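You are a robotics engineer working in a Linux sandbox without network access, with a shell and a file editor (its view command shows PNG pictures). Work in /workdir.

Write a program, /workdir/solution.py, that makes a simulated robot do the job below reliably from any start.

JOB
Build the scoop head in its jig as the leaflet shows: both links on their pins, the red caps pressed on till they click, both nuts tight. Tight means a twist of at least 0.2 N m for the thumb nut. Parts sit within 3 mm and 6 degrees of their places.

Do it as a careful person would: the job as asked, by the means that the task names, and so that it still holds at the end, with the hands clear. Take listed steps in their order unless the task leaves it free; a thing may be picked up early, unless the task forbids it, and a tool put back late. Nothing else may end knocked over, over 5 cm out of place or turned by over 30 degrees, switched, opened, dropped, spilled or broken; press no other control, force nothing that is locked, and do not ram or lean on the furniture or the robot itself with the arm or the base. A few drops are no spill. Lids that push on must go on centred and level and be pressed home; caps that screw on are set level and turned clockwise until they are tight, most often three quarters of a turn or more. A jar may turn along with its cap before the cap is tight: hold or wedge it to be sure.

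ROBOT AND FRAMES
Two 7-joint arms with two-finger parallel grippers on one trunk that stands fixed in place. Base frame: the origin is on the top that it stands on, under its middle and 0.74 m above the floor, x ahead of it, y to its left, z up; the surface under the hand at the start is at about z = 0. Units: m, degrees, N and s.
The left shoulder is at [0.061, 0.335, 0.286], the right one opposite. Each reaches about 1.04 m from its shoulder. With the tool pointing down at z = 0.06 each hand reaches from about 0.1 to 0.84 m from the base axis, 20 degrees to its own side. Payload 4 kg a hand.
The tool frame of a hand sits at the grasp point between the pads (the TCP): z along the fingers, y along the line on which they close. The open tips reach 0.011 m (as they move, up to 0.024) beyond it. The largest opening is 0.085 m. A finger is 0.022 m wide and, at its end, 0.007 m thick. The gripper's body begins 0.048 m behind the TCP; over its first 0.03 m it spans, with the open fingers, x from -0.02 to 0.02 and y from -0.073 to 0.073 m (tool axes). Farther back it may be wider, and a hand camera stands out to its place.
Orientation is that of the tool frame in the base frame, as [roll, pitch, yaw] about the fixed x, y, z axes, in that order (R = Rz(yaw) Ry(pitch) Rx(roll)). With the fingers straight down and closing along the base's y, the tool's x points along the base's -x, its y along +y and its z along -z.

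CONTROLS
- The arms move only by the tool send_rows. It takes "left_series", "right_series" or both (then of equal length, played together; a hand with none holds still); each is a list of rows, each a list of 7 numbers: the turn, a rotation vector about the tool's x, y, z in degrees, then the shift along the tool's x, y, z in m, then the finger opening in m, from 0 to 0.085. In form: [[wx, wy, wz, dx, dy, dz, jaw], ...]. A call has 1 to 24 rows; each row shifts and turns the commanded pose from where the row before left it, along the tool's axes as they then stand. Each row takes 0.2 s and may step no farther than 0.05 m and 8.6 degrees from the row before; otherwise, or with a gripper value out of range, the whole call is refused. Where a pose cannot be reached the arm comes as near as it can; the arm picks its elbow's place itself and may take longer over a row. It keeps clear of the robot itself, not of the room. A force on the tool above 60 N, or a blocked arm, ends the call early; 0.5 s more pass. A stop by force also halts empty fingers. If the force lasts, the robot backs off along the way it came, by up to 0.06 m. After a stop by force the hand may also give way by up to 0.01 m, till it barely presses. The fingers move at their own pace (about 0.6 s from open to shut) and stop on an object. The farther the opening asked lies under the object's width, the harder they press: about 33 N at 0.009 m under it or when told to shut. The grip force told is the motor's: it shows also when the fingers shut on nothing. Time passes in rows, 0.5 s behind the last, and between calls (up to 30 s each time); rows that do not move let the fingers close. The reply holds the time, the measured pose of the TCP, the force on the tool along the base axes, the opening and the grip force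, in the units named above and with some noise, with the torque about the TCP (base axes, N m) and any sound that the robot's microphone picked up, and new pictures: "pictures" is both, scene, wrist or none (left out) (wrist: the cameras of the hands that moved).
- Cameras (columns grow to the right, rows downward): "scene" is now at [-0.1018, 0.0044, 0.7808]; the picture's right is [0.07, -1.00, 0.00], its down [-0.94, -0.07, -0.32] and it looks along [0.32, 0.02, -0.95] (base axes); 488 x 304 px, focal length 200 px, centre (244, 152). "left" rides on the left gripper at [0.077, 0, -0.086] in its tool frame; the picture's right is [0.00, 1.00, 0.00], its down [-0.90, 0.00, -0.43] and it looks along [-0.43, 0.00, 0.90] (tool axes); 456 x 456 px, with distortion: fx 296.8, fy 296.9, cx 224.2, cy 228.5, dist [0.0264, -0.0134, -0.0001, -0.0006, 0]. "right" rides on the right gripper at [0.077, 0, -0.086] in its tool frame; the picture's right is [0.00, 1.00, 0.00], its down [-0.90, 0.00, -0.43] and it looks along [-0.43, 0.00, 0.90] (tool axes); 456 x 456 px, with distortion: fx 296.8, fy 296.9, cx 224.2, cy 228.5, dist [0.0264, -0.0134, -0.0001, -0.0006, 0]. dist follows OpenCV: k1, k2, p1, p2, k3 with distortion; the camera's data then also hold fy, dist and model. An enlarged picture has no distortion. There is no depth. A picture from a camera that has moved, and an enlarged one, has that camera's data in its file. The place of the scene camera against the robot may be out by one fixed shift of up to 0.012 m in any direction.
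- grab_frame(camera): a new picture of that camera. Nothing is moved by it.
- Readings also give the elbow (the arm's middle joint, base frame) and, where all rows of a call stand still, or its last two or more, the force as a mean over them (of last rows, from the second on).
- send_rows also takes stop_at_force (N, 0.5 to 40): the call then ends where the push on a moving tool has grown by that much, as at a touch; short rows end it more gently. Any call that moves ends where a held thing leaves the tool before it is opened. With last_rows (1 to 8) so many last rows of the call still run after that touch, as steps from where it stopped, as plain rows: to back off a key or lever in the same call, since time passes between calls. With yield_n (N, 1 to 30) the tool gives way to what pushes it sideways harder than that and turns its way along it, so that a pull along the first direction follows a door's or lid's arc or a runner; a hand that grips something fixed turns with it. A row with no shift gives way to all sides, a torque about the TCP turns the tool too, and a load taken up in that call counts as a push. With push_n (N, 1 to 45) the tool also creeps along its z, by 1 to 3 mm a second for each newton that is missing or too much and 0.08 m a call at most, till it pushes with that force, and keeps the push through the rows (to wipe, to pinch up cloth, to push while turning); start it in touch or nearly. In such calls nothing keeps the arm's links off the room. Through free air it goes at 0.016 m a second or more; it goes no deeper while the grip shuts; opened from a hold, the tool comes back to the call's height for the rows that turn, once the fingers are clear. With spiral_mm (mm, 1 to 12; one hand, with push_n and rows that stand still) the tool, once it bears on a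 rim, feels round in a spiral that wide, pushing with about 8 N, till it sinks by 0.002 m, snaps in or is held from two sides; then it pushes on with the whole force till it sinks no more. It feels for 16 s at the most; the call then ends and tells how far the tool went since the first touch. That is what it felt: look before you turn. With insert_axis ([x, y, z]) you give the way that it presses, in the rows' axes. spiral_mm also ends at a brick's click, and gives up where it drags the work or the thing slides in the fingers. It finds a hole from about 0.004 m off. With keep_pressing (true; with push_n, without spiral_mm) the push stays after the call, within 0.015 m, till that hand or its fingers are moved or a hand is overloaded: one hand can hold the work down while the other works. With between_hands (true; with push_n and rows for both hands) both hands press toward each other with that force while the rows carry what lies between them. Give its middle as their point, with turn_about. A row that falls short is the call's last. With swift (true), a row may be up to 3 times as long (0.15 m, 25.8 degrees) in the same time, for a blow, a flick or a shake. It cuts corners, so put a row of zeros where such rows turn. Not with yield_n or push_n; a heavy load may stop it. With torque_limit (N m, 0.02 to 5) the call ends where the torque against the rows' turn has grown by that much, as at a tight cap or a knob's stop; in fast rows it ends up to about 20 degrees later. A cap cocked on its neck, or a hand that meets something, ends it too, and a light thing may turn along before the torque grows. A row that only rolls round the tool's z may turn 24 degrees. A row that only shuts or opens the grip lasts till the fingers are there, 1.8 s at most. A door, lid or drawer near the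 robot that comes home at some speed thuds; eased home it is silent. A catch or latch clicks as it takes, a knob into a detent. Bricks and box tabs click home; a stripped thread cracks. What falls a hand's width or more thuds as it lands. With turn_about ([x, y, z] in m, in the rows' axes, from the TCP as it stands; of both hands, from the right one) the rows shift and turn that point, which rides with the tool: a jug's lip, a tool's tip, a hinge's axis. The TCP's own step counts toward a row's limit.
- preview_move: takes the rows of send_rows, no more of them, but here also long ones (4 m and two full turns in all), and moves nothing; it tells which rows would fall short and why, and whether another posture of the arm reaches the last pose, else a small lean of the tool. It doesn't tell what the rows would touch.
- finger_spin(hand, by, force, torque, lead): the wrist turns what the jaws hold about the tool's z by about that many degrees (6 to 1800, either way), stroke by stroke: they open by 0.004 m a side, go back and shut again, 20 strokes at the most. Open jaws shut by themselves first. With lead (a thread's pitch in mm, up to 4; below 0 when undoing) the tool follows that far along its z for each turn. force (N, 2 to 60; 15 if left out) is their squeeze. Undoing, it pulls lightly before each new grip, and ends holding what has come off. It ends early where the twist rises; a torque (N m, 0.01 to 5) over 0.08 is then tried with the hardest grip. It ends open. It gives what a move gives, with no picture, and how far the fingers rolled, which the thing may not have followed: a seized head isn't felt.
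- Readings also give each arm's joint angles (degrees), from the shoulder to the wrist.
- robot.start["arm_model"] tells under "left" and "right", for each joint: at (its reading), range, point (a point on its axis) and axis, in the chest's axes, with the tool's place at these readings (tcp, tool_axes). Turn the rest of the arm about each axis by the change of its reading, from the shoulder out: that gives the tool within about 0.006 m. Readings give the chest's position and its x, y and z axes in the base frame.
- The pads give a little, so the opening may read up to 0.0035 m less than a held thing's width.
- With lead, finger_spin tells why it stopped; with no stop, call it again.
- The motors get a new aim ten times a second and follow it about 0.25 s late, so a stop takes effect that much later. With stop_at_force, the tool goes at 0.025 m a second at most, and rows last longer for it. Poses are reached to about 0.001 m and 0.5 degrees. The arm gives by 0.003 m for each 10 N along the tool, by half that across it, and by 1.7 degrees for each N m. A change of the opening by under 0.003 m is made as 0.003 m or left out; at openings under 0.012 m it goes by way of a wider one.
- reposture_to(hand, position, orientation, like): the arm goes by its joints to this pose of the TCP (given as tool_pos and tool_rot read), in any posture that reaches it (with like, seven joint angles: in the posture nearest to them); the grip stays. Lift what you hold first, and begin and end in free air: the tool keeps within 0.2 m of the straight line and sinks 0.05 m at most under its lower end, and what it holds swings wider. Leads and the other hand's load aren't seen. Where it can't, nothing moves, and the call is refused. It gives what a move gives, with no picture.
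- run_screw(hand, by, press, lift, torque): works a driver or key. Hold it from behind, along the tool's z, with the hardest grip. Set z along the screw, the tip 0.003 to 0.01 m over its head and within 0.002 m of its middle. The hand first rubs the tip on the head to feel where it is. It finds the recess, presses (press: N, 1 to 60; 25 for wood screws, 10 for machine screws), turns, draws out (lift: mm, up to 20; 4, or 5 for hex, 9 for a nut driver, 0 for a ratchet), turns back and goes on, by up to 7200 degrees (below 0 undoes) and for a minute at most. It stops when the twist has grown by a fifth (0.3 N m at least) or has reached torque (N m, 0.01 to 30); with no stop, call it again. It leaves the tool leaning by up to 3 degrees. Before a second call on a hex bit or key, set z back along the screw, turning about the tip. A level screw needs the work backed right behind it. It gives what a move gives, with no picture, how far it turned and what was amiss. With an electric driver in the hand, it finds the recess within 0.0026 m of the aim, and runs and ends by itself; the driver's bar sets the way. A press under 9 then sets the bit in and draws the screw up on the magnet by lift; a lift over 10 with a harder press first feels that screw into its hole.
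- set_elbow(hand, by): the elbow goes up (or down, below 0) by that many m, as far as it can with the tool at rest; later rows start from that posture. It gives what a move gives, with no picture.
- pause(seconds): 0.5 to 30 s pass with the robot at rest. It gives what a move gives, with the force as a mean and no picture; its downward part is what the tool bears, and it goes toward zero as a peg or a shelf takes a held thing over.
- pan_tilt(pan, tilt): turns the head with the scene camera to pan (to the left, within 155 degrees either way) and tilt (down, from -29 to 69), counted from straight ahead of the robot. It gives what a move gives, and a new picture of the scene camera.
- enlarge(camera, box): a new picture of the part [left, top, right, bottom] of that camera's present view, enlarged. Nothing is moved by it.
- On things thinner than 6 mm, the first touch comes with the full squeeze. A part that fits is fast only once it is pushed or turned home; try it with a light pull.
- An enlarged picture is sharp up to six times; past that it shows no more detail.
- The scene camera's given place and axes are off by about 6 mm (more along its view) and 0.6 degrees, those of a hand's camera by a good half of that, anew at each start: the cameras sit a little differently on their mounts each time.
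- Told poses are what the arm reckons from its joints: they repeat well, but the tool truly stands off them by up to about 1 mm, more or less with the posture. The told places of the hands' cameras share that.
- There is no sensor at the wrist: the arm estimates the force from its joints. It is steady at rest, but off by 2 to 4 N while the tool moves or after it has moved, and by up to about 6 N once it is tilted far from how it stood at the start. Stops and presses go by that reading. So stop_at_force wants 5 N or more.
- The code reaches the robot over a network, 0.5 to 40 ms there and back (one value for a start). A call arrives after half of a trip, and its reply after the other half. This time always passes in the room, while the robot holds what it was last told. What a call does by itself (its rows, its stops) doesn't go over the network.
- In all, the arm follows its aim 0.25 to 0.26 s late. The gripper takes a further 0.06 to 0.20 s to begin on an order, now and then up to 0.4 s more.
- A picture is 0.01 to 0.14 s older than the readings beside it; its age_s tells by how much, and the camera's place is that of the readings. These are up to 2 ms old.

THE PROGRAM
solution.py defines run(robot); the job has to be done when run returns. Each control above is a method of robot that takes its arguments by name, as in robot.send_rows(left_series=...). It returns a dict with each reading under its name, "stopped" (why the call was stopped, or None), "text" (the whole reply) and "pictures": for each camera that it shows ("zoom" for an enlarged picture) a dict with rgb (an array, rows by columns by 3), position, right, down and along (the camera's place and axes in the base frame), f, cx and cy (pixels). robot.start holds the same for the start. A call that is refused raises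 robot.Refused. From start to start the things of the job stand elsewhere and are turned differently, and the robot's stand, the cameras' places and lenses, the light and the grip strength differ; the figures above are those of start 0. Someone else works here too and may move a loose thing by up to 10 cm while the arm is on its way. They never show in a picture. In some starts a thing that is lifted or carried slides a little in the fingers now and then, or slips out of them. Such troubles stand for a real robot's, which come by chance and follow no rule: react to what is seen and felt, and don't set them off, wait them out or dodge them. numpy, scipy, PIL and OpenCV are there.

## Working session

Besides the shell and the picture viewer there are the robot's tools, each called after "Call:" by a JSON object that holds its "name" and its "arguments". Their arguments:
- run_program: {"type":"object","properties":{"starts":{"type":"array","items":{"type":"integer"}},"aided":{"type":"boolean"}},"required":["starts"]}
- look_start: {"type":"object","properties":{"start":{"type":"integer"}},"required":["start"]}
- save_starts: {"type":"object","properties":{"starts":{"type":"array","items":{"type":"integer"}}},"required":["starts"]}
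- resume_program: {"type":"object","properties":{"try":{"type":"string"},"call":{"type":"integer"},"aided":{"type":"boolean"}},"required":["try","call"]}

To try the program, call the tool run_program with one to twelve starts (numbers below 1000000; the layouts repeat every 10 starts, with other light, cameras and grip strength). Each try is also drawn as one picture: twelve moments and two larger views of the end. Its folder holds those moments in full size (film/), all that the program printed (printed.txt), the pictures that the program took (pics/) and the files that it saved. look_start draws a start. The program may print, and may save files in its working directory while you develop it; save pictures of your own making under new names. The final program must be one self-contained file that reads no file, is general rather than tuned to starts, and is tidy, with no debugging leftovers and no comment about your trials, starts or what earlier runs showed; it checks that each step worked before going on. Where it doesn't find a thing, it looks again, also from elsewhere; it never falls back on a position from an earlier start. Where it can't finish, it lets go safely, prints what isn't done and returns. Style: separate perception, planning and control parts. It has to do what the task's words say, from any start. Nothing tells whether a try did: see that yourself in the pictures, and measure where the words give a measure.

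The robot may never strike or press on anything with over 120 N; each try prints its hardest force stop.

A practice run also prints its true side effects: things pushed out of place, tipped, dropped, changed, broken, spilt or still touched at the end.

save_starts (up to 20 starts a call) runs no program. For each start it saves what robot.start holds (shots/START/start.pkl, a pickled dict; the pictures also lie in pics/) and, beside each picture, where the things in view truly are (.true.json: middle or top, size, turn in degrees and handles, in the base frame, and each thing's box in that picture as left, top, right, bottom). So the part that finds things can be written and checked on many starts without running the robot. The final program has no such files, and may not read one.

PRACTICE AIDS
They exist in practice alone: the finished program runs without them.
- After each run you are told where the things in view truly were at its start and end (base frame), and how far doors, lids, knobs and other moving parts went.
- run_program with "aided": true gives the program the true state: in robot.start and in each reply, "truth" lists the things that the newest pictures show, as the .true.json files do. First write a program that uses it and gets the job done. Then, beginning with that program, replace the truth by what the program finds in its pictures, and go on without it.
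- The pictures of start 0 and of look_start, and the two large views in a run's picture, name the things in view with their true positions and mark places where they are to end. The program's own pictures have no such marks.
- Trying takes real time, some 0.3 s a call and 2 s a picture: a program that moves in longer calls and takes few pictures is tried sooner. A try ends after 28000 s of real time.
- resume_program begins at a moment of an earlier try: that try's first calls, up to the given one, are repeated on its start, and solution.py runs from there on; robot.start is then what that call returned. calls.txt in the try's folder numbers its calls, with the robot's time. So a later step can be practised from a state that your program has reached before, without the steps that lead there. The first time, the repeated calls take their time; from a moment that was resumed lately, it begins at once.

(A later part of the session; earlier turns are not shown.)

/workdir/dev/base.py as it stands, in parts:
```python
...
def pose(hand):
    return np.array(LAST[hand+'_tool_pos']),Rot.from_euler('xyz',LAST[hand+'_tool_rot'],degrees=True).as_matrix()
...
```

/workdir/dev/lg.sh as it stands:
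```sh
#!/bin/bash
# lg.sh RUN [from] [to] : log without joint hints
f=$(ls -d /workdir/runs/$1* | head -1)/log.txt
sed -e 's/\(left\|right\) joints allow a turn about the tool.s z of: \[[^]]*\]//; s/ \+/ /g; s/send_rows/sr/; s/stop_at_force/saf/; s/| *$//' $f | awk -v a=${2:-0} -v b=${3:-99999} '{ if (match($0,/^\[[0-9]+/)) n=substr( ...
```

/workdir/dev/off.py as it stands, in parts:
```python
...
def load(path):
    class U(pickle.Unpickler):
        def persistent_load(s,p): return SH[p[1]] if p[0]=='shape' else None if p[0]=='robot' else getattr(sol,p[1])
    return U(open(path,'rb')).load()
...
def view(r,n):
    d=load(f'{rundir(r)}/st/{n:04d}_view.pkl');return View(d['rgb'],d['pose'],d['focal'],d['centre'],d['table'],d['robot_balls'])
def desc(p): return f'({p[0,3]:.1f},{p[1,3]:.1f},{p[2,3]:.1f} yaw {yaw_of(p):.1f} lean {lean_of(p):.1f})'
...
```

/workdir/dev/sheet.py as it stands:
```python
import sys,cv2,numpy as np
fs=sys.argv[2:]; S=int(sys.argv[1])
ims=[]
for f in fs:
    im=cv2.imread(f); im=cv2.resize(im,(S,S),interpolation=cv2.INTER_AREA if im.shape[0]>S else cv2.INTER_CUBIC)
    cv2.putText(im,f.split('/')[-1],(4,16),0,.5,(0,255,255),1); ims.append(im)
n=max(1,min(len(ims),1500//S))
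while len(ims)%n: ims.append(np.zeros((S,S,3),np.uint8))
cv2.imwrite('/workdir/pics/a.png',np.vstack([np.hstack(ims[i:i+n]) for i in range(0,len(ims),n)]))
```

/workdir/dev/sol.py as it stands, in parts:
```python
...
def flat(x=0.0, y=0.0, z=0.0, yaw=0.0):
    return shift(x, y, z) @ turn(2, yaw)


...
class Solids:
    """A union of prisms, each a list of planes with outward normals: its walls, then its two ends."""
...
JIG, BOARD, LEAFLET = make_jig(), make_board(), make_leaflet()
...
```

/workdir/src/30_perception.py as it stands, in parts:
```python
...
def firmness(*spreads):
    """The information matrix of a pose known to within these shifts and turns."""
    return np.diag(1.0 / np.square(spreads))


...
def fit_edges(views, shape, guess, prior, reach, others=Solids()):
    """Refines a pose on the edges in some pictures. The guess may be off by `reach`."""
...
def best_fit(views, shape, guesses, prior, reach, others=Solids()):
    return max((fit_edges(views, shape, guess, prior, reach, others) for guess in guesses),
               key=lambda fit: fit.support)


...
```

```bash
cd /workdir; W=330 dev/lg.sh 031_start62 16 34 | grep -v pause; grep -h "calib " runs/03[01]_*/log.txt runs/029_*/log.txt | sed 's/ \+/ /g; s/array//g' | cut -c1-110; W=150 dev/lg.sh 031_start66 1072 1092 | grep "choose\|aim\|calib"
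```

```text
[16 10s t=0] fit leaflet [16] (522.9,-34.8,-1.5 yaw -130.7 lean 0.9) d [-11.74 -7.21 -1.45 -0.33 0.79 1.32] sup 1.0
[16 12s t=0] update 2.0 s board 506,463,1; slider 206,334,0; left jaw 284,-25,-0; right jaw 375,75,-0; nut 275,-196,-0; cap 488,179,-0; nut 472,243,-0; board -101,-85,0; cover 116,-67,-0; link 453,483,15; bush 290,434,5
[16 12s t=0] === STEP left jaw
[16 12s t=0] search jig
[16 12s t=0] search left jaw
[16 12s t=0] choose (0.0,14.0,21.3 yaw 0.6 lean 0.0)
[16 12s t=0] choose -> right left jaw at (322.8,-7.4,-0.3 yaw -168.0 lean 0.2) grasp (325.8,-6.6,52.6 yaw -168.0 lean 179.8) open 30.0 merit 35 direct True onward False rest 0 goal (229.2,105.1,20.1 yaw -134.6 lean 0.0) 0.0s
[16 12s t=0] calibrate right
[17 16s t=4] . sr r 10 [330.1 89. 306.6] [-179.9 -0.1 99.8] w 85.3 F [0.2 1.2 0.1] 
[18 18s t=7] . sr r 10 [280.8 127.9 252.7] [-179.7 0.2 20.2] w 85.3 F [ 0.2 0.8 -1. ] 
[19 21s t=10] . reposture_to r [280.5 128. 252.6] [-180. 0.3 20.1] w 85.3 F [ 0.9 1.8 -1.1] 
[20 24s t=12] . sr r 10 [226.2 162.8 199.6] [180. 0.3 -60. ] w 85.3 F [1.3 0.3 0.6] 
[22 28s t=13] best_fit jig [22] (206.2,114.4,-5.1 yaw -134.7 lean 0.5) d [ 2.64 -2.34 -5.08 -0.52 0.18 -0.59] sup 0.94
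[23 31s t=16] . sr r 11 [241.4 136.5 199.1] [-179.8 0.1 30.1] w 85.3 F [-0.6 2. 0.4] 
[24 33s t=19] . sr r 11 [255.1 110. 200.1] [179.7 -0.2 120.4] w 85.3 F [ 0.1 0.2 -0.5] 
[26 37s t=20] best_fit jig [26] (219.5,95.2,-5.6 yaw -134.7 lean 0.5) d [ 4.3 22.97 -0.25 0.98 -0.28 0.01] sup 0.95
[27 40s t=21] . sr r 4 [266.2 121. 198.9] [-179.9 -0.1 149.9] w 85.3 F [ 0.4 0.1 -0.7] 
[28 42s t=23] . reposture_to r [266. 120.9 198.8] [-179.7 -0.3 149.9] w 85.3 F [0.8 1.5 0.6] 
[30 45s t=24] best_fit jig [30] (223.1,99.9,-5.9 yaw -134.7 lean 0.5) d [-5.85 -0.78 -0.32 -0.06 0.32 0.01] sup 0.95
[31 48s t=26] . sr r 7 [368.3 136. 150.5] [ 179.8 -34.6 -179.6] w 85.3 F [ 1.6 -0.3 1.2] 
[33 51s t=28] best_fit jig [33] (221.4,105.4,-6.6 yaw -134.2 lean 1.1) d [-2.72 -5.08 -0.69 0.42 -0.87 0.48] sup 0.68
[33 51s t=28] calib [-1.94 -6.1 -8.98 0.41 0.43 -0.89] (213.4,104.4,-0.1 yaw -133.7 lean 0.0) [array([-0.04, -0.08, 0.18, -0.1 , 0.07, -0.03]), array([ 0.06, 0.23, -0.43, 0.09, 0.02, -0.01]), array([ 0.05, -0.13, -0.59, 0.01, 0.13, -0.01]), array([-1.18, 1.45, 4.01, 0.15, -0.53, 0.3 ])]
[33 51s t=28] look_at_part right 
[34 53s t=29] . sr r 5 [302.3 -27.4 159.8] [ 179.8 -0.1 -168.3] w 85.3 F [ 0.7 1.2 -0.4] 
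[34 58s t=34] calib [ 0.5 0.04 -1.56 -0.38 0.07 0.17] (226.6,75.0,-0.1 yaw -90.1 lean 0.0) [([-0.11, -0.09, -0
[138 275s t=165] calib [-2.85 0.29 1.79 -0.15 0.28 0.03] (227.5,75.0,-0.3 yaw -89.7 lean 0.0) [([ 0.07, 0.22, 
[30 48s t=23] calib [ 2.42 -1.13 -4.32 0.2 0.06 -0.12] (226.4,-225.1,0.1 yaw -90.3 lean 0.1) [([ 0.06, 0.08, -
[80 161s t=98] calib [ 0.85 -2.6 2.31 0.11 -0. 0.07] (227.1,-224.7,-0.2 yaw -90.1 lean 0.1) [([-0.28, -0.09, -
[33 51s t=28] calib [-1.94 -6.1 -8.98 0.41 0.43 -0.89] (213.4,104.4,-0.1 yaw -133.7 lean 0.0) [([-0.04, -0.08,
[111 208s t=131] calib [-0.91 -0.54 3.32 0.21 -0.11 0.05] (213.6,103.9,-0.6 yaw -135.0 lean 0.0) [([-0.14, 0. 
[473 985s t=644] calib [ 0.24 0.05 0.11 0.01 -0.07 0.07] (213.6,103.9,-0.6 yaw -135.1 lean 0.0) [([-0.11, -0.0
[32 63s t=42] calib [ 1.49 -1.03 -2.42 0.38 0.05 0.22] (424.8,-72.4,-0.6 yaw -0.1 lean 0.1) [([ 0.37, -0. , -0
[228 458s t=296] calib [ 0.85 -1.47 -2.33 0.52 0.2 -0.01] (425.5,-72.6,-0.0 yaw 0.1 lean 0.0) [([ 0.01, 0.01, 
[32 52s t=29] calib [-4.4 2.76 1.39 0.2 -0.14 -0. ] (226.8,-124.7,-0.3 yaw -90.3 lean 0.1) [([ 0.1 , 0.06, -0.
[166 311s t=194] calib [1.43 2.09 3.81 0.09 0.3 0.06] (227.0,-125.1,-0.0 yaw -89.9 lean 0.1) [([ 0.01, -0.12, 
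[38 87s t=54] calib [-1.55 1.85 1.82 0.17 -0.17 -0.06] (227.1,-225.4,-0.1 yaw -90.1 lean 0.0) [([ 0.04, -0.08,
[123 280s t=183] calib [-0.85 -2. 6.31 0.24 -0.16 0.19] (226.3,-224.8,-1.9 yaw -90.1 lean 0.0) [([ 0.21, 0.06,
[30 50s t=23] calib [-2.4 0.72 3.97 0.39 -0.17 -0.22] (319.5,-210.4,-0.4 yaw -45.2 lean 0.1) [([-0.02, -0.15, 
[78 162s t=100] calib [ 4.01 -0.25 -3.77 -0.16 0.13 0.01] (318.6,-210.5,0.6 yaw -45.0 lean 0.0) [([-0.04, 0.02
[1377 2421s t=1592] calib [ 0.75 0.34 0.01 0.05 -0.08 -0.2 ] (319.8,-210.3,-0.1 yaw -45.0 lean 0.0) [([ 0.09, 
[31 51s t=28] calib [-0.18 -3.03 -9.44 -0.13 -0.2 0.03] (226.8,-225.4,0.1 yaw -90.0 lean 0.0) [([ 0. , 0.24, -
[160 334s t=203] calib [ -3.34 -1.75 -10.25 -0.09 -0.21 0.13] (227.1,-224.8,-0.3 yaw -90.0 lean 0.0) [([ 0.05,
[31 49s t=22] calib [-1.68 -1.28 0.82 0.05 0.08 0.05] (227.2,-125.2,-0.2 yaw -90.2 lean 0.0) [([ 0.01, -0.08, 
[218 407s t=262] calib [ 2.84 -0.25 2.77 0.02 0.25 -0.61] (227.9,-125.3,-1.0 yaw -89.7 lean 0.1) [([ 0.29, -0.
[31 49s t=28] calib [-1.5 2.81 0.05 -0.28 -0.14 0.09] (227.3,75.2,0.2 yaw -90.0 lean 0.0) [([-0.12, -0.06, 0.3
[112 221s t=141] calib [-4.56 -1.13 3.4 0.24 0.09 -0.01] (227.4,74.6,0.1 yaw -90.0 lean 0.1) [([ 0.09, 0.11, -
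[30 36s t=30] calib [ 1.53 -0.03 1.63 0.4 0.11 0.33] (227.7,74.6,-0.6 yaw -89.9 lean 0.0) [([ 0.29, -0.07, -0.
[120 178s t=149] calib [ 3.35 -1.24 4.29 0.24 0.25 -0.05] (227.0,74.9,0.4 yaw -89.9 lean 0.0) [([ 0.17, 0.17, 
[29 32s t=22] calib [ 4.5 -0.73 -0.58 0.18 0.33 0.14] (227.3,-225.2,-0.5 yaw -90.2 lean 0.0) [([-0.06, -0.13, 
[71 105s t=89] calib [ 0.42 -0.52 1.93 0.11 -0.09 0.08] (226.9,-225.1,-0.1 yaw -90.1 lean 0.0) [([ 0.06, -0.06
[29 33s t=24] calib [ 1.39 -0.14 0.24 0.16 -0.02 0.09] (213.8,104.6,0.0 yaw -135.1 lean 0.1) [([ 0. , 0.02, 0.
[104 135s t=106] calib [ 1.64 3.8 1.89 -0.15 0.23 0.04] (213.7,104.1,-0.7 yaw -135.0 lean 0.0) [([ 0.13, -0. ,
[28 37s t=30] calib [ 1.19 1.73 -4.45 0.27 -0.04 -0.01] (425.4,-73.6,-0.2 yaw -0.1 lean 0.0) [([-0.13, -0.03, 
[446 694s t=559] calib [-0.89 -0.18 -0.76 0.14 0.18 0.39] (425.5,-72.7,0.1 yaw -0.3 lean 0.1) [([ 0.58, 0.04, 
[26 28s t=18] calib [ 5.22 -4.55 1.69 0.27 0.22 0.06] (228.0,-125.6,-0.4 yaw -90.2 lean 0.1) [([ 0.35, 0.02, -
[143 208s t=171] calib [-2.36 1.09 -1.2 -0.18 -0.43 0.09] (226.7,-125.0,0.1 yaw -90.1 lean 0.1) [([ 0.1 , -0.2
[35 49s t=43] calib [-1.19 0.22 -4.39 0.31 0.09 0.08] (226.7,-225.3,0.1 yaw -90.2 lean 0.1) [([-0.2 , -0.01, -
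[71 123s t=111] calib [-1.41 -0.01 0.36 -0.01 0. 0.1 ] (227.4,-225.0,-0.4 yaw -89.9 lean 0.1) [([ 0.08, -0.06,
[25 25s t=16] calib [-0.21 -1.96 4.13 -0.01 0.16 -0.06] (320.5,-210.0,-2.0 yaw -45.0 lean 0.1) [([-0.15, -0.09
[62 93s t=77] calib [-2.71 3.41 3.41 -0.07 0.04 0.03] (320.0,-210.8,-0.1 yaw -45.0 lean 0.0) [([-0.02, -0.11, 
[31 39s t=30] calib [ 6.46 -2.73 0.26 0.03 -0.08 0.2 ] (226.8,-225.1,0.0 yaw -90.1 lean 0.1) [([-0.11, 0. , -0
[67 101s t=91] calib [-1.96 -0.44 -4.18 0.1 0.16 0.25] (226.3,-225.3,-1.6 yaw -90.4 lean 0.0) [([ 0.35, -0.44,
[25 23s t=13] calib [ 1.44 -0.29 -0.52 0.45 -0.04 -0.04] (226.9,-124.8,-0.1 yaw -90.3 lean 0.0) [([ 0.2 , -0.0
[192 259s t=207] calib [-0.61 -0.18 -2.4 0.07 -0.19 -0.05] (227.2,-125.0,-0.3 yaw -89.9 lean 0.1) [([ 0.12, -0
[27 31s t=23] calib [-3.13 2.89 -8.09 0.2 -0.02 -0. ] (226.8,74.2,0.0 yaw -89.9 lean 0.1) [([0.27, 0.2 , 0.44,
[97 147s t=126] calib [ 0.5 2.27 -1.55 0.18 -0.04 0.33] (227.0,75.3,0.2 yaw -89.7 lean 0.0) [([ 0.07, -0.05, -
[1072 1965s t=1279] choose (20.5,-36.8,70.0 yaw 0.0 lean 0.0)
[1072 1965s t=1279] choose -> right cap at (661.8,-252.6,-0.4 yaw 0.0 lean 0.1) grasp (661.9,-252.6,27.0 yaw -120.0 lean 179.9) open 26.0 merit 29 dir
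[1072 1965s t=1279] calibrate right
[1078 1977s t=1289] choose (20.5,-36.8,70.0 yaw 0.0 lean 0.0) right
[1078 1977s t=1289] choose -> right cap at (665.2,-250.7,-0.6 yaw -0.0 lean 0.0) grasp (665.2,-250.7,26.8 yaw -105.0 lean 180.0) open 26.0 merit 26 di
[1087 1992s t=1299] aim right right cap 
```

```bash
cd /workdir; grep -h "best_fit jig" runs/03[01]_*/log.txt runs/02[89]_*/log.txt | awk '{print $NF}' | sort -n | uniq -c | awk '{printf "%s:%s ",$2,$1}'; echo; grep -h " fit jig" runs/03[01]_*/log.txt runs/02[89]_*/log.txt | awk '{printf "%.1f\n",$NF-0.049}' | sort -n | uniq -c | awk '{printf "%s:%s ",$2,$1}'; echo; cd dev; cat > jigbench.py <<'E'
from off import *
import multiprocessing as mp
def multi(views,pose,others):
    guesses=[pose@flat(0,y,0,yaw) for y,yaw in ((0,0),(2,0),(-2,0),(0,1.3),(0,-1.3))]
    return best_fit(views,JIG,guesses,firmness(3,3,0.6,0.1,0.1,0.8),5,others)
def work(f):
    run=f.split('/')[3]; ns,shape,guess,prior,reach,pieces,res=load(f)
    try: vs=[view(run,n) for n in ns]
    except Exception: return None
    a=fit_edges(vs,JIG,guess,prior,reach,Solids(pieces))
    if a.support>0.85: return None
    t=time.time(); b=multi(vs,guess,Solids(pieces)); t=time.time()-t
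    return run,ns,a.support,a.shown,desc(a.pose),b.support,desc(b.pose),t
if __name__=='__main__':
    F=[f for r in('028','029','031') for f in sorted(glob.glob(f'/workdir/runs/{r}_*/st/*_fit_jig.pkl'))]
    with mp.Pool(2) as p: R=[r for r in p.map(work,F,4) if r]
    print(len(F),len(R))
    for r in R: print(r[0][-2:],r[1],f'{r[2]:.2f} sh {r[3]:.2f}',r[4],f'-> {r[5]:.2f}',r[6],f'{r[7]:.1f}s')
E
time timeout 570 python3 jigbench.py
```

```text
0.68:1 0.77:1 0.83:2 0.84:2 0.85:2 0.86:2 0.87:5 0.88:9 0.89:13 0.9:17 0.91:26 0.92:21 0.93:26 0.94:37 0.95:22 0.96:12 0.97:2 
0.3:2 0.4:6 0.5:2 0.6:3 0.7:8 0.8:147 0.9:407 1.0:9 multiprocessing.pool.RemoteTraceback: 
"""
Traceback (most recent call last):
  File "/workdir/dev/jigbench.py", line 7, in work
    run=f.split('/')[3]; ns,shape,guess,prior,reach,pieces,res=load(f)
                         ^^^^^^^^^^^^^^^^^^^^^^^^^^^^^^^^^^^^^
ValueError: not enough values to unpack (expected 7, got 4)
"""

The above exception was the direct cause of the following exception:

Traceback (most recent call last):
  File "/workdir/dev/jigbench.py", line 16, in <module>
    with mp.Pool(2) as p: R=[r for r in p.map(work,F,4) if r]
                                        ~~~~~^^^^^^^^^^
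ValueError: not enough values to unpack (expected 7, got 4)

real	0m22.558s
user	0m42.225s
sys	0m1.567s
```

```bash
cd /workdir/dev; sed -i "s#st/\*_fit_jig.pkl#st/????_fit_jig.pkl#; s/a.support>0.85/a.support>0.82/" jigbench.py; time timeout 570 python3 jigbench.py
```

```text
584 28
40 [168] 0.79 sh 0.49 (227.4,74.7,0.1 yaw -90.5 lean 0.0) -> 0.80 (227.4,74.7,0.2 yaw -90.5 lean 0.1) 0.1s
40 [1352, 1353] 0.76 sh 0.37 (227.3,74.9,0.5 yaw -90.0 lean 0.0) -> 0.83 (227.6,74.8,0.8 yaw -89.8 lean 0.1) 0.2s
43 [193, 194] 0.80 sh 0.34 (425.0,-73.1,-0.6 yaw 0.0 lean 0.0) -> 0.81 (425.0,-73.0,-0.8 yaw 0.0 lean 0.0) 0.2s
43 [207] 0.69 sh 0.44 (425.5,-73.2,-0.7 yaw -0.0 lean 0.0) -> 0.70 (425.5,-73.1,-0.9 yaw -0.1 lean 0.0) 0.1s
50 [307, 308] 0.62 sh 0.23 (227.4,74.5,0.9 yaw -90.0 lean 0.0) -> 0.72 (226.9,74.7,0.2 yaw -90.2 lean 0.0) 0.5s
51 [97] 0.81 sh 0.31 (226.8,-225.3,-0.1 yaw -90.0 lean 0.1) -> 0.81 (226.8,-225.3,-0.1 yaw -90.0 lean 0.1) 0.1s
52 [307, 308] 0.78 sh 0.40 (213.7,104.7,-0.0 yaw -135.1 lean 0.0) -> 0.78 (213.7,104.7,0.0 yaw -135.1 lean 0.1) 0.2s
52 [353, 354] 0.79 sh 0.35 (214.2,104.5,0.4 yaw -135.0 lean 0.0) -> 0.75 (214.4,104.2,0.9 yaw -134.9 lean 0.1) 0.2s
52 [623, 624] 0.78 sh 0.22 (214.0,104.5,-0.3 yaw -135.2 lean 0.0) -> 0.77 (213.9,104.6,-0.5 yaw -135.1 lean 0.1) 0.4s
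52 [632] 0.75 sh 0.59 (214.7,104.2,-0.3 yaw -134.9 lean 0.0) -> 0.76 (214.8,104.1,-0.2 yaw -134.8 lean 0.0) 0.3s
61 [681, 682] 0.64 sh 0.15 (227.3,-224.7,0.0 yaw -89.8 lean 0.2) -> 0.73 (227.7,-224.6,0.7 yaw -89.6 lean 0.1) 0.3s
62 [160, 161] 0.57 sh 0.42 (213.3,103.3,-0.5 yaw -134.3 lean 0.1) -> 0.86 (213.5,103.6,-0.1 yaw -133.5 lean 0.2) 0.4s
62 [216, 217] 0.81 sh 0.38 (214.4,102.8,-0.1 yaw -133.5 lean 0.0) -> 0.83 (214.3,102.8,0.0 yaw -133.5 lean 0.2) 0.2s
62 [322, 323] 0.34 sh 0.33 (213.2,104.2,-0.3 yaw -134.3 lean 0.1) -> 0.83 (213.4,104.2,-1.0 yaw -135.1 lean 0.1) 0.2s
62 [397] 0.80 sh 0.62 (212.2,104.6,-0.0 yaw -133.7 lean 0.1) -> 0.90 (212.4,104.3,0.2 yaw -133.5 lean 0.1) 0.2s
62 [548, 549] 0.46 sh 0.27 (213.7,104.3,-0.9 yaw -135.0 lean 0.0) -> 0.86 (212.6,105.3,0.1 yaw -133.7 lean 0.0) 0.2s
62 [560] 0.43 sh 0.48 (213.8,104.3,-0.9 yaw -135.1 lean 0.0) -> 0.88 (213.2,106.1,-0.3 yaw -133.7 lean 0.0) 0.2s
66 [953] 0.79 sh 0.45 (319.6,-209.9,-0.0 yaw -45.1 lean 0.1) -> 0.80 (319.5,-209.9,-0.1 yaw -45.1 lean 0.0) 0.1s
66 [1091, 1092] 0.49 sh 0.20 (318.2,-210.8,0.7 yaw -43.7 lean 0.1) -> 0.82 (320.0,-210.1,0.2 yaw -45.2 lean 0.1) 0.4s
66 [1102] 0.54 sh 0.47 (317.9,-211.2,0.6 yaw -43.8 lean 0.1) -> 0.92 (319.9,-210.1,0.3 yaw -45.2 lean 0.1) 0.2s
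66 [1191, 1192] 0.41 sh 0.19 (316.5,-210.7,1.0 yaw -43.0 lean 0.1) -> 1.00 (319.5,-210.0,-0.2 yaw -45.2 lean 0.1) 0.3s
66 [1219, 1220] 0.42 sh 0.18 (316.1,-211.3,1.1 yaw -42.9 lean 0.1) -> 0.97 (319.6,-210.1,-0.3 yaw -45.2 lean 0.1) 0.3s
66 [1250, 1251] 0.44 sh 0.18 (315.8,-211.6,1.1 yaw -43.1 lean 0.1) -> 0.94 (319.6,-210.2,-0.5 yaw -45.1 lean 0.1) 0.2s
66 [1353, 1354] 0.39 sh 0.18 (315.4,-212.5,1.0 yaw -43.6 lean 0.1) -> 0.46 (315.1,-214.3,1.4 yaw -44.7 lean 0.1) 0.2s
69 [62] 0.82 sh 0.66 (227.2,75.2,0.4 yaw -90.0 lean 0.0) -> 0.82 (227.2,75.2,0.5 yaw -90.0 lean 0.0) 0.3s
69 [78, 79] 0.80 sh 0.31 (227.2,75.0,0.0 yaw -90.0 lean 0.0) -> 0.81 (227.2,75.0,-0.0 yaw -90.0 lean 0.1) 0.6s
69 [92] 0.81 sh 0.42 (227.0,75.3,0.2 yaw -90.0 lean 0.0) -> 0.82 (227.0,75.3,0.2 yaw -90.0 lean 0.1) 0.3s
69 [1252, 1253] 0.75 sh 0.19 (227.8,75.2,0.8 yaw -90.0 lean 0.1) -> 0.75 (227.8,75.2,0.9 yaw -90.0 lean 0.0) 0.7s
real	0m21.363s
user	0m40.318s
sys	0m1.361s
```

```bash
cd /workdir; python3 - <<'E'
import glob,re,numpy as np
M=[]
for f in sorted(glob.glob('runs/0[23][0-9]_*/log.txt')):
    if f[5:8]<'025': continue
    for l in open(f):
        if ' calib ' in l and 'FAILED' not in l:
            a=[np.array(eval(x)) for x in re.findall(r'array\((\[.*?\])\)',l)]
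            M.append((round(max(np.linalg.norm(x[:3]) for x in a),2),len(a),f[5:16]))
        elif 'calib FAILED' in l: print(f,l)
M.sort(); print(len(M),M[len(M)//2],M[-12:], sum(m[1]<4 for m in M))
E
```

```text
86 (np.float64(0.57), 4, '027_start13') [(np.float64(0.84), 4, '031_start64'), (np.float64(0.85), 4, '025_start42'), (np.float64(0.86), 4, '029_start54'), (np.float64(0.86), 4, '029_start56'), (np.float64(0.89), 4, '031_start63'), (np.float64(0.93), 4, '025_start47'), (np.float64(1.02), 4, '025_start43'), (np.float64(1.17), 4, '026_start16'), (np.float64(1.25), 4, '027_start16'), (np.float64(1.31), 4, '031_start65'), (np.float64(1.32), 4, '029_start53'), (np.float64(4.42), 4, '031_start62')] 0
```

```bash
cd /workdir; W=210 dev/lg.sh 031_start69 1377 1470 | grep -v "pause\|push_n\|search\|calibrate\|\. sr\|repost" | cut -c1-230 | head -60
```

```text
[1377 2655s t=1658] fit jig [1377] (227.4,75.2,0.8 yaw -89.9 lean 0.0) d [ 0.11 -0.19 0.37 -0.01 0. -0. ] sup 0.9
[1377 2655s t=1658] fit left jaw [1377] (241.0,75.2,22.9 yaw -87.5 lean 0.0) d [ 0.04 0.05 0.02 -0. 0. 0.21] sup 0.96
[1377 2655s t=1658] fit right jaw [1377] (213.7,74.9,22.6 yaw -88.0 lean 0.1) d [ 0.04 -0.05 0.03 0. 0. -0.35] sup 0.87
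[1377 2656s t=1658] fit slider [1377] (227.3,119.9,52.9 yaw -88.5 lean 0.0) d [ 0.93 -0.22 -0. 0. -0. 0.4 ] sup 0.56
[1377 2656s t=1658] fit nut [1377] (227.3,150.2,80.7 yaw -89.9 lean 0.1) d [-0.04 -0.02 0.86 -0.01 0.03 0. ] sup 0.9
[1377 2656s t=1658] seen_in_place -> True 3.1s
[1377 2656s t=1658] === STEP back nut
[1377 2656s t=1658] choose (-125.0,0.0,84.2 yaw 0.0 lean 0.0)
[1377 2657s t=1658] choose -> right nut at (-90.7,-184.5,22.6 yaw 78.8 lean 89.9) grasp (-87.9,-170.4,42.5 yaw -101.3 lean 165.0) open 38.5 merit -47 direct False onward False rest 90 goal (116.3,-87.0,13.0 yaw
[1377 2657s t=1658] look_at_part right 
[1377 2658s t=1658] make_way left 
[1379 2665s t=1665] make_way -> True 6.8s
[1386 2678s t=1680] update 0.0 s board 233,-298,-0; board 233,500,1
[1387 2679s t=1680] fit_loose nut [1387] (-88.3,-173.3,-0.0 yaw 78.8 lean 0.0) d [ 22.62 -0.2 11.37 -0.08 -89.89 0.08] sup 0.03
[1387 2679s t=1680] examine right 
[1390 2681s t=1682] update 0.0 s board 233,-298,-0; board 233,500,1
[1391 2682s t=1682] fit_fallen nut [1391] (-83.4,-166.0,22.6 yaw 85.3 lean 89.5) d [ 5.53 9.69 0.01 67.21 -69.97 67.78] sup 0.09
[1391 2682s t=1682] !! Trouble the nut is not where it seemed to be
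[1391 2682s t=1682] === STEP back nut
[1398 2701s t=1702] update 0.0 s board 233,500,1; board 232,-299,-0
[1398 2702s t=1702] make_way right 
[1399 2704s t=1705] make_way -> True 2.3s
[1406 2719s t=1722] update 0.0 s board 233,500,1; board 232,-299,-0
[1412 2730s t=1732] update 0.1 s board 233,500,1; board 232,-299,-0; nut 620,539,20
[1412 2730s t=1732] choose (-125.0,0.0,84.2 yaw 0.0 lean 0.0)
[1412 2732s t=1732] choose -> left nut at (622.5,547.6,19.8 yaw 73.4 lean 90.1) grasp (620.0,539.0,37.6 yaw 73.4 lean 180.0) open 38.5 merit -39 direct False onward False rest 90 goal (377.6,272.1,13.0 yaw 120.
[1412 2732s t=1732] look_at_part left 
[1415 2737s t=1737] update 0.0 s board 233,500,1; board 232,-299,-0
[1416 2738s t=1737] fit_loose nut [1416] (619.6,536.0,0.1 yaw 73.4 lean 0.0) d [ 19.67 0.53 12.01 127.35 -0.01 -127.2 ] sup 0.57
[1416 2738s t=1737] examine left 
[1419 2741s t=1739] update 0.0 s board 233,500,1; board 232,-299,-0
[1420 2743s t=1739] fit_fallen nut [1420] (617.0,530.5,20.8 yaw 72.1 lean 99.2) d [ -2.95 -8.47 1.07 -91.45 -64.55 -78.09] sup 0.68
[1423 2747s t=1744] update 0.0 s board 233,500,1; board 232,-299,-0
[1424 2749s t=1744] fit_fallen nut [1424, 1420] (612.2,537.5,7.8 yaw 15.3 lean 54.7) d [ -7.8 -1.38 -11.56 -10.75 53.87 15.88] sup 0.53
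[1430 2759s t=1754] update 0.0 s board 233,500,1; board 232,-299,-0
[1431 2762s t=1754] fit_fallen nut [1431, 1424, 1420] (616.9,533.7,6.7 yaw 48.7 lean 52.6) d [ -2.25 -6.32 -6.29 -17.84 50.9 42.88] sup 0.5
[1435 2771s t=1764] update 0.0 s board 233,500,1; board 232,-299,-0
[1436 2774s t=1764] fit_fallen nut [1436, 1431, 1424] (616.1,534.0,11.2 yaw 67.0 lean 60.7) d [ -6.06 -4.57 -0.98 -34.26 53.97 59.69] sup 0.47
[1436 2774s t=1764] !! Trouble the nut is not where it seemed to be
[1436 2774s t=1764] === STEP back nut
[1444 2792s t=1781] update 0.0 s board 233,500,1; board 232,-299,-0
[1448 2801s t=1789] update 0.1 s board 232,-299,-0; board 234,501,-0; nut 114,725,20
[1448 2801s t=1789] choose (-125.0,0.0,84.2 yaw 0.0 lean 0.0)
[1448 2804s t=1789] choose -> left nut at (117.0,733.9,20.0 yaw 73.3 lean 90.1) grasp (116.0,730.4,39.9 yaw 73.3 lean 165.0) open 38.5 merit -41 direct False onward False rest 90 goal (317.7,292.3,13.0 yaw -60.
[1448 2804s t=1789] look_at_part left 
[1452 2815s t=1800] update 0.0 s board 232,-299,-0; board 251,506,0
[1453 2815s t=1800] fit_loose nut [1453] (114.5,723.1,8.0 yaw 73.3 lean 0.0) d [ 12. 0.67 11.14 -127.35 -0.01 127.2 ] sup 0.15
[1453 2815s t=1800] examine left 
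[1456 2818s t=1802] update 0.0 s board 232,-299,-0; board 235,507,2
[1457 2819s t=1802] fit_fallen nut [1457] (110.9,718.6,20.0 yaw 76.0 lean 88.1) d [ -3.55 -6.66 -0.02 -58.82 73.15 60.75] sup 0.33
[1457 2819s t=1802] !! Trouble the nut is not where it seemed to be
[1457 2819s t=1802] stand_back
[1457 2819s t=1802] make_way left 
[1458 2820s t=1804] make_way -> True 1.4s
[1458 2820s t=1804] make_way right 
[1459 2821s t=1804] make_way -> True 0.8s
[1459 2821s t=1804] === STEP back nut
[1459 2821s t=1804] make_way right 
[1460 2824s t=1807] make_way -> True 2.2s
[1468 2837s t=1823] update 0.0 s board 232,-299,-0; board 235,507,2
```

```bash
cd /workdir; W=210 dev/lg.sh 031_start69 1459 1500 | grep "choose ->\|update\|suspects" | cut -c1-200 | head; grep -h "update" runs/031_start69/log.txt | sed 's/update [0-9.]* s//' | awk '{s=""; n=split($0,a,";"); for(i=1;i<=n;i++) if (a[i] ~ /nut/) s=s ";" substr(a[i],match(a[i],/nut/)); if (s!=last) print $1,s; last=s}' | cut -c1-130 | tail -32; python3 dev/sheet.py 500 runs/031_start69/ov/1412_scene.png runs/031_start69/ov/1448_scene.png runs/031_start69/ov/1420_nut.png runs/031_start69/ov/1457_nut.png
```

```text
[1468 2837s t=1823] update 0.0 s board 232,-299,-0; board 235,507,2
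[1474 2847s t=1833] update 0.0 s board 232,-299,-0; board 236,499,0
[1481 2859s t=1844] update 0.0 s board 236,499,0; board 231,-296,1; nut 319,-357,1
[1481 2860s t=1844] choose -> right nut at (318.9,-356.5,0.6 yaw 0.0 lean 0.2) grasp (318.8,-356.5,30.4 yaw -45.0 lean 179.8) open 38.5 merit 24 direct True onward False rest 0 goal (227.2,200.1,85.0 
[1484 2863s t=1848] update 0.1 s board 236,499,0; board 233,-298,-1; nut 310,-346,8
[1485 2864s t=1848] choose -> right nut at (310.2,-345.7,8.2 yaw -0.0 lean 0.0) grasp (310.2,-345.7,38.1 yaw -105.0 lean 180.0) open 38.5 merit 25 direct True onward False rest 0 goal (227.2,200.1,85.
[16 ;nut 318,-341,0;nut 235,348,-0
[34 ;nut 309,-343,0;nut 225,347,-0;nut 292,-61,25
[143 ;nut 309,-343,0;nut 292,-61,25;nut 226,350,-0
[170 ;nut 309,-343,0;nut 292,-61,25;nut 226,351,0
[244 ;nut 292,-61,25;nut 226,351,0;nut 310,-346,8
[270 ;nut 292,-61,25;nut 226,351,0;nut 310,-346,8;nut -89,-176,23
[592 ;nut 226,351,0;nut 310,-346,8;nut -89,-176,23
[1173 ;nut 310,-346,8;nut -89,-176,23;nut 226,351,0
[1182 ;nut 310,-346,8;nut -89,-176,23;nut 226,350,0
[1236 ;nut -89,-176,23;nut 226,350,0
[1267 ;nut -89,-176,23;nut 226,351,-0
[1327 ;nut -89,-176,23;nut 226,351,1
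[1331 ;nut -89,-176,23;nut 225,351,1
[1335 ;nut -89,-176,23;nut 227,350,1
[1344 ;nut -89,-176,23;nut 227,351,-1
[1386 
[1412 ;nut 620,539,20
[1415 
[1448 ;nut 114,725,20
[1452 
[1481 ;nut 319,-357,1
[1484 ;nut 310,-346,8
```

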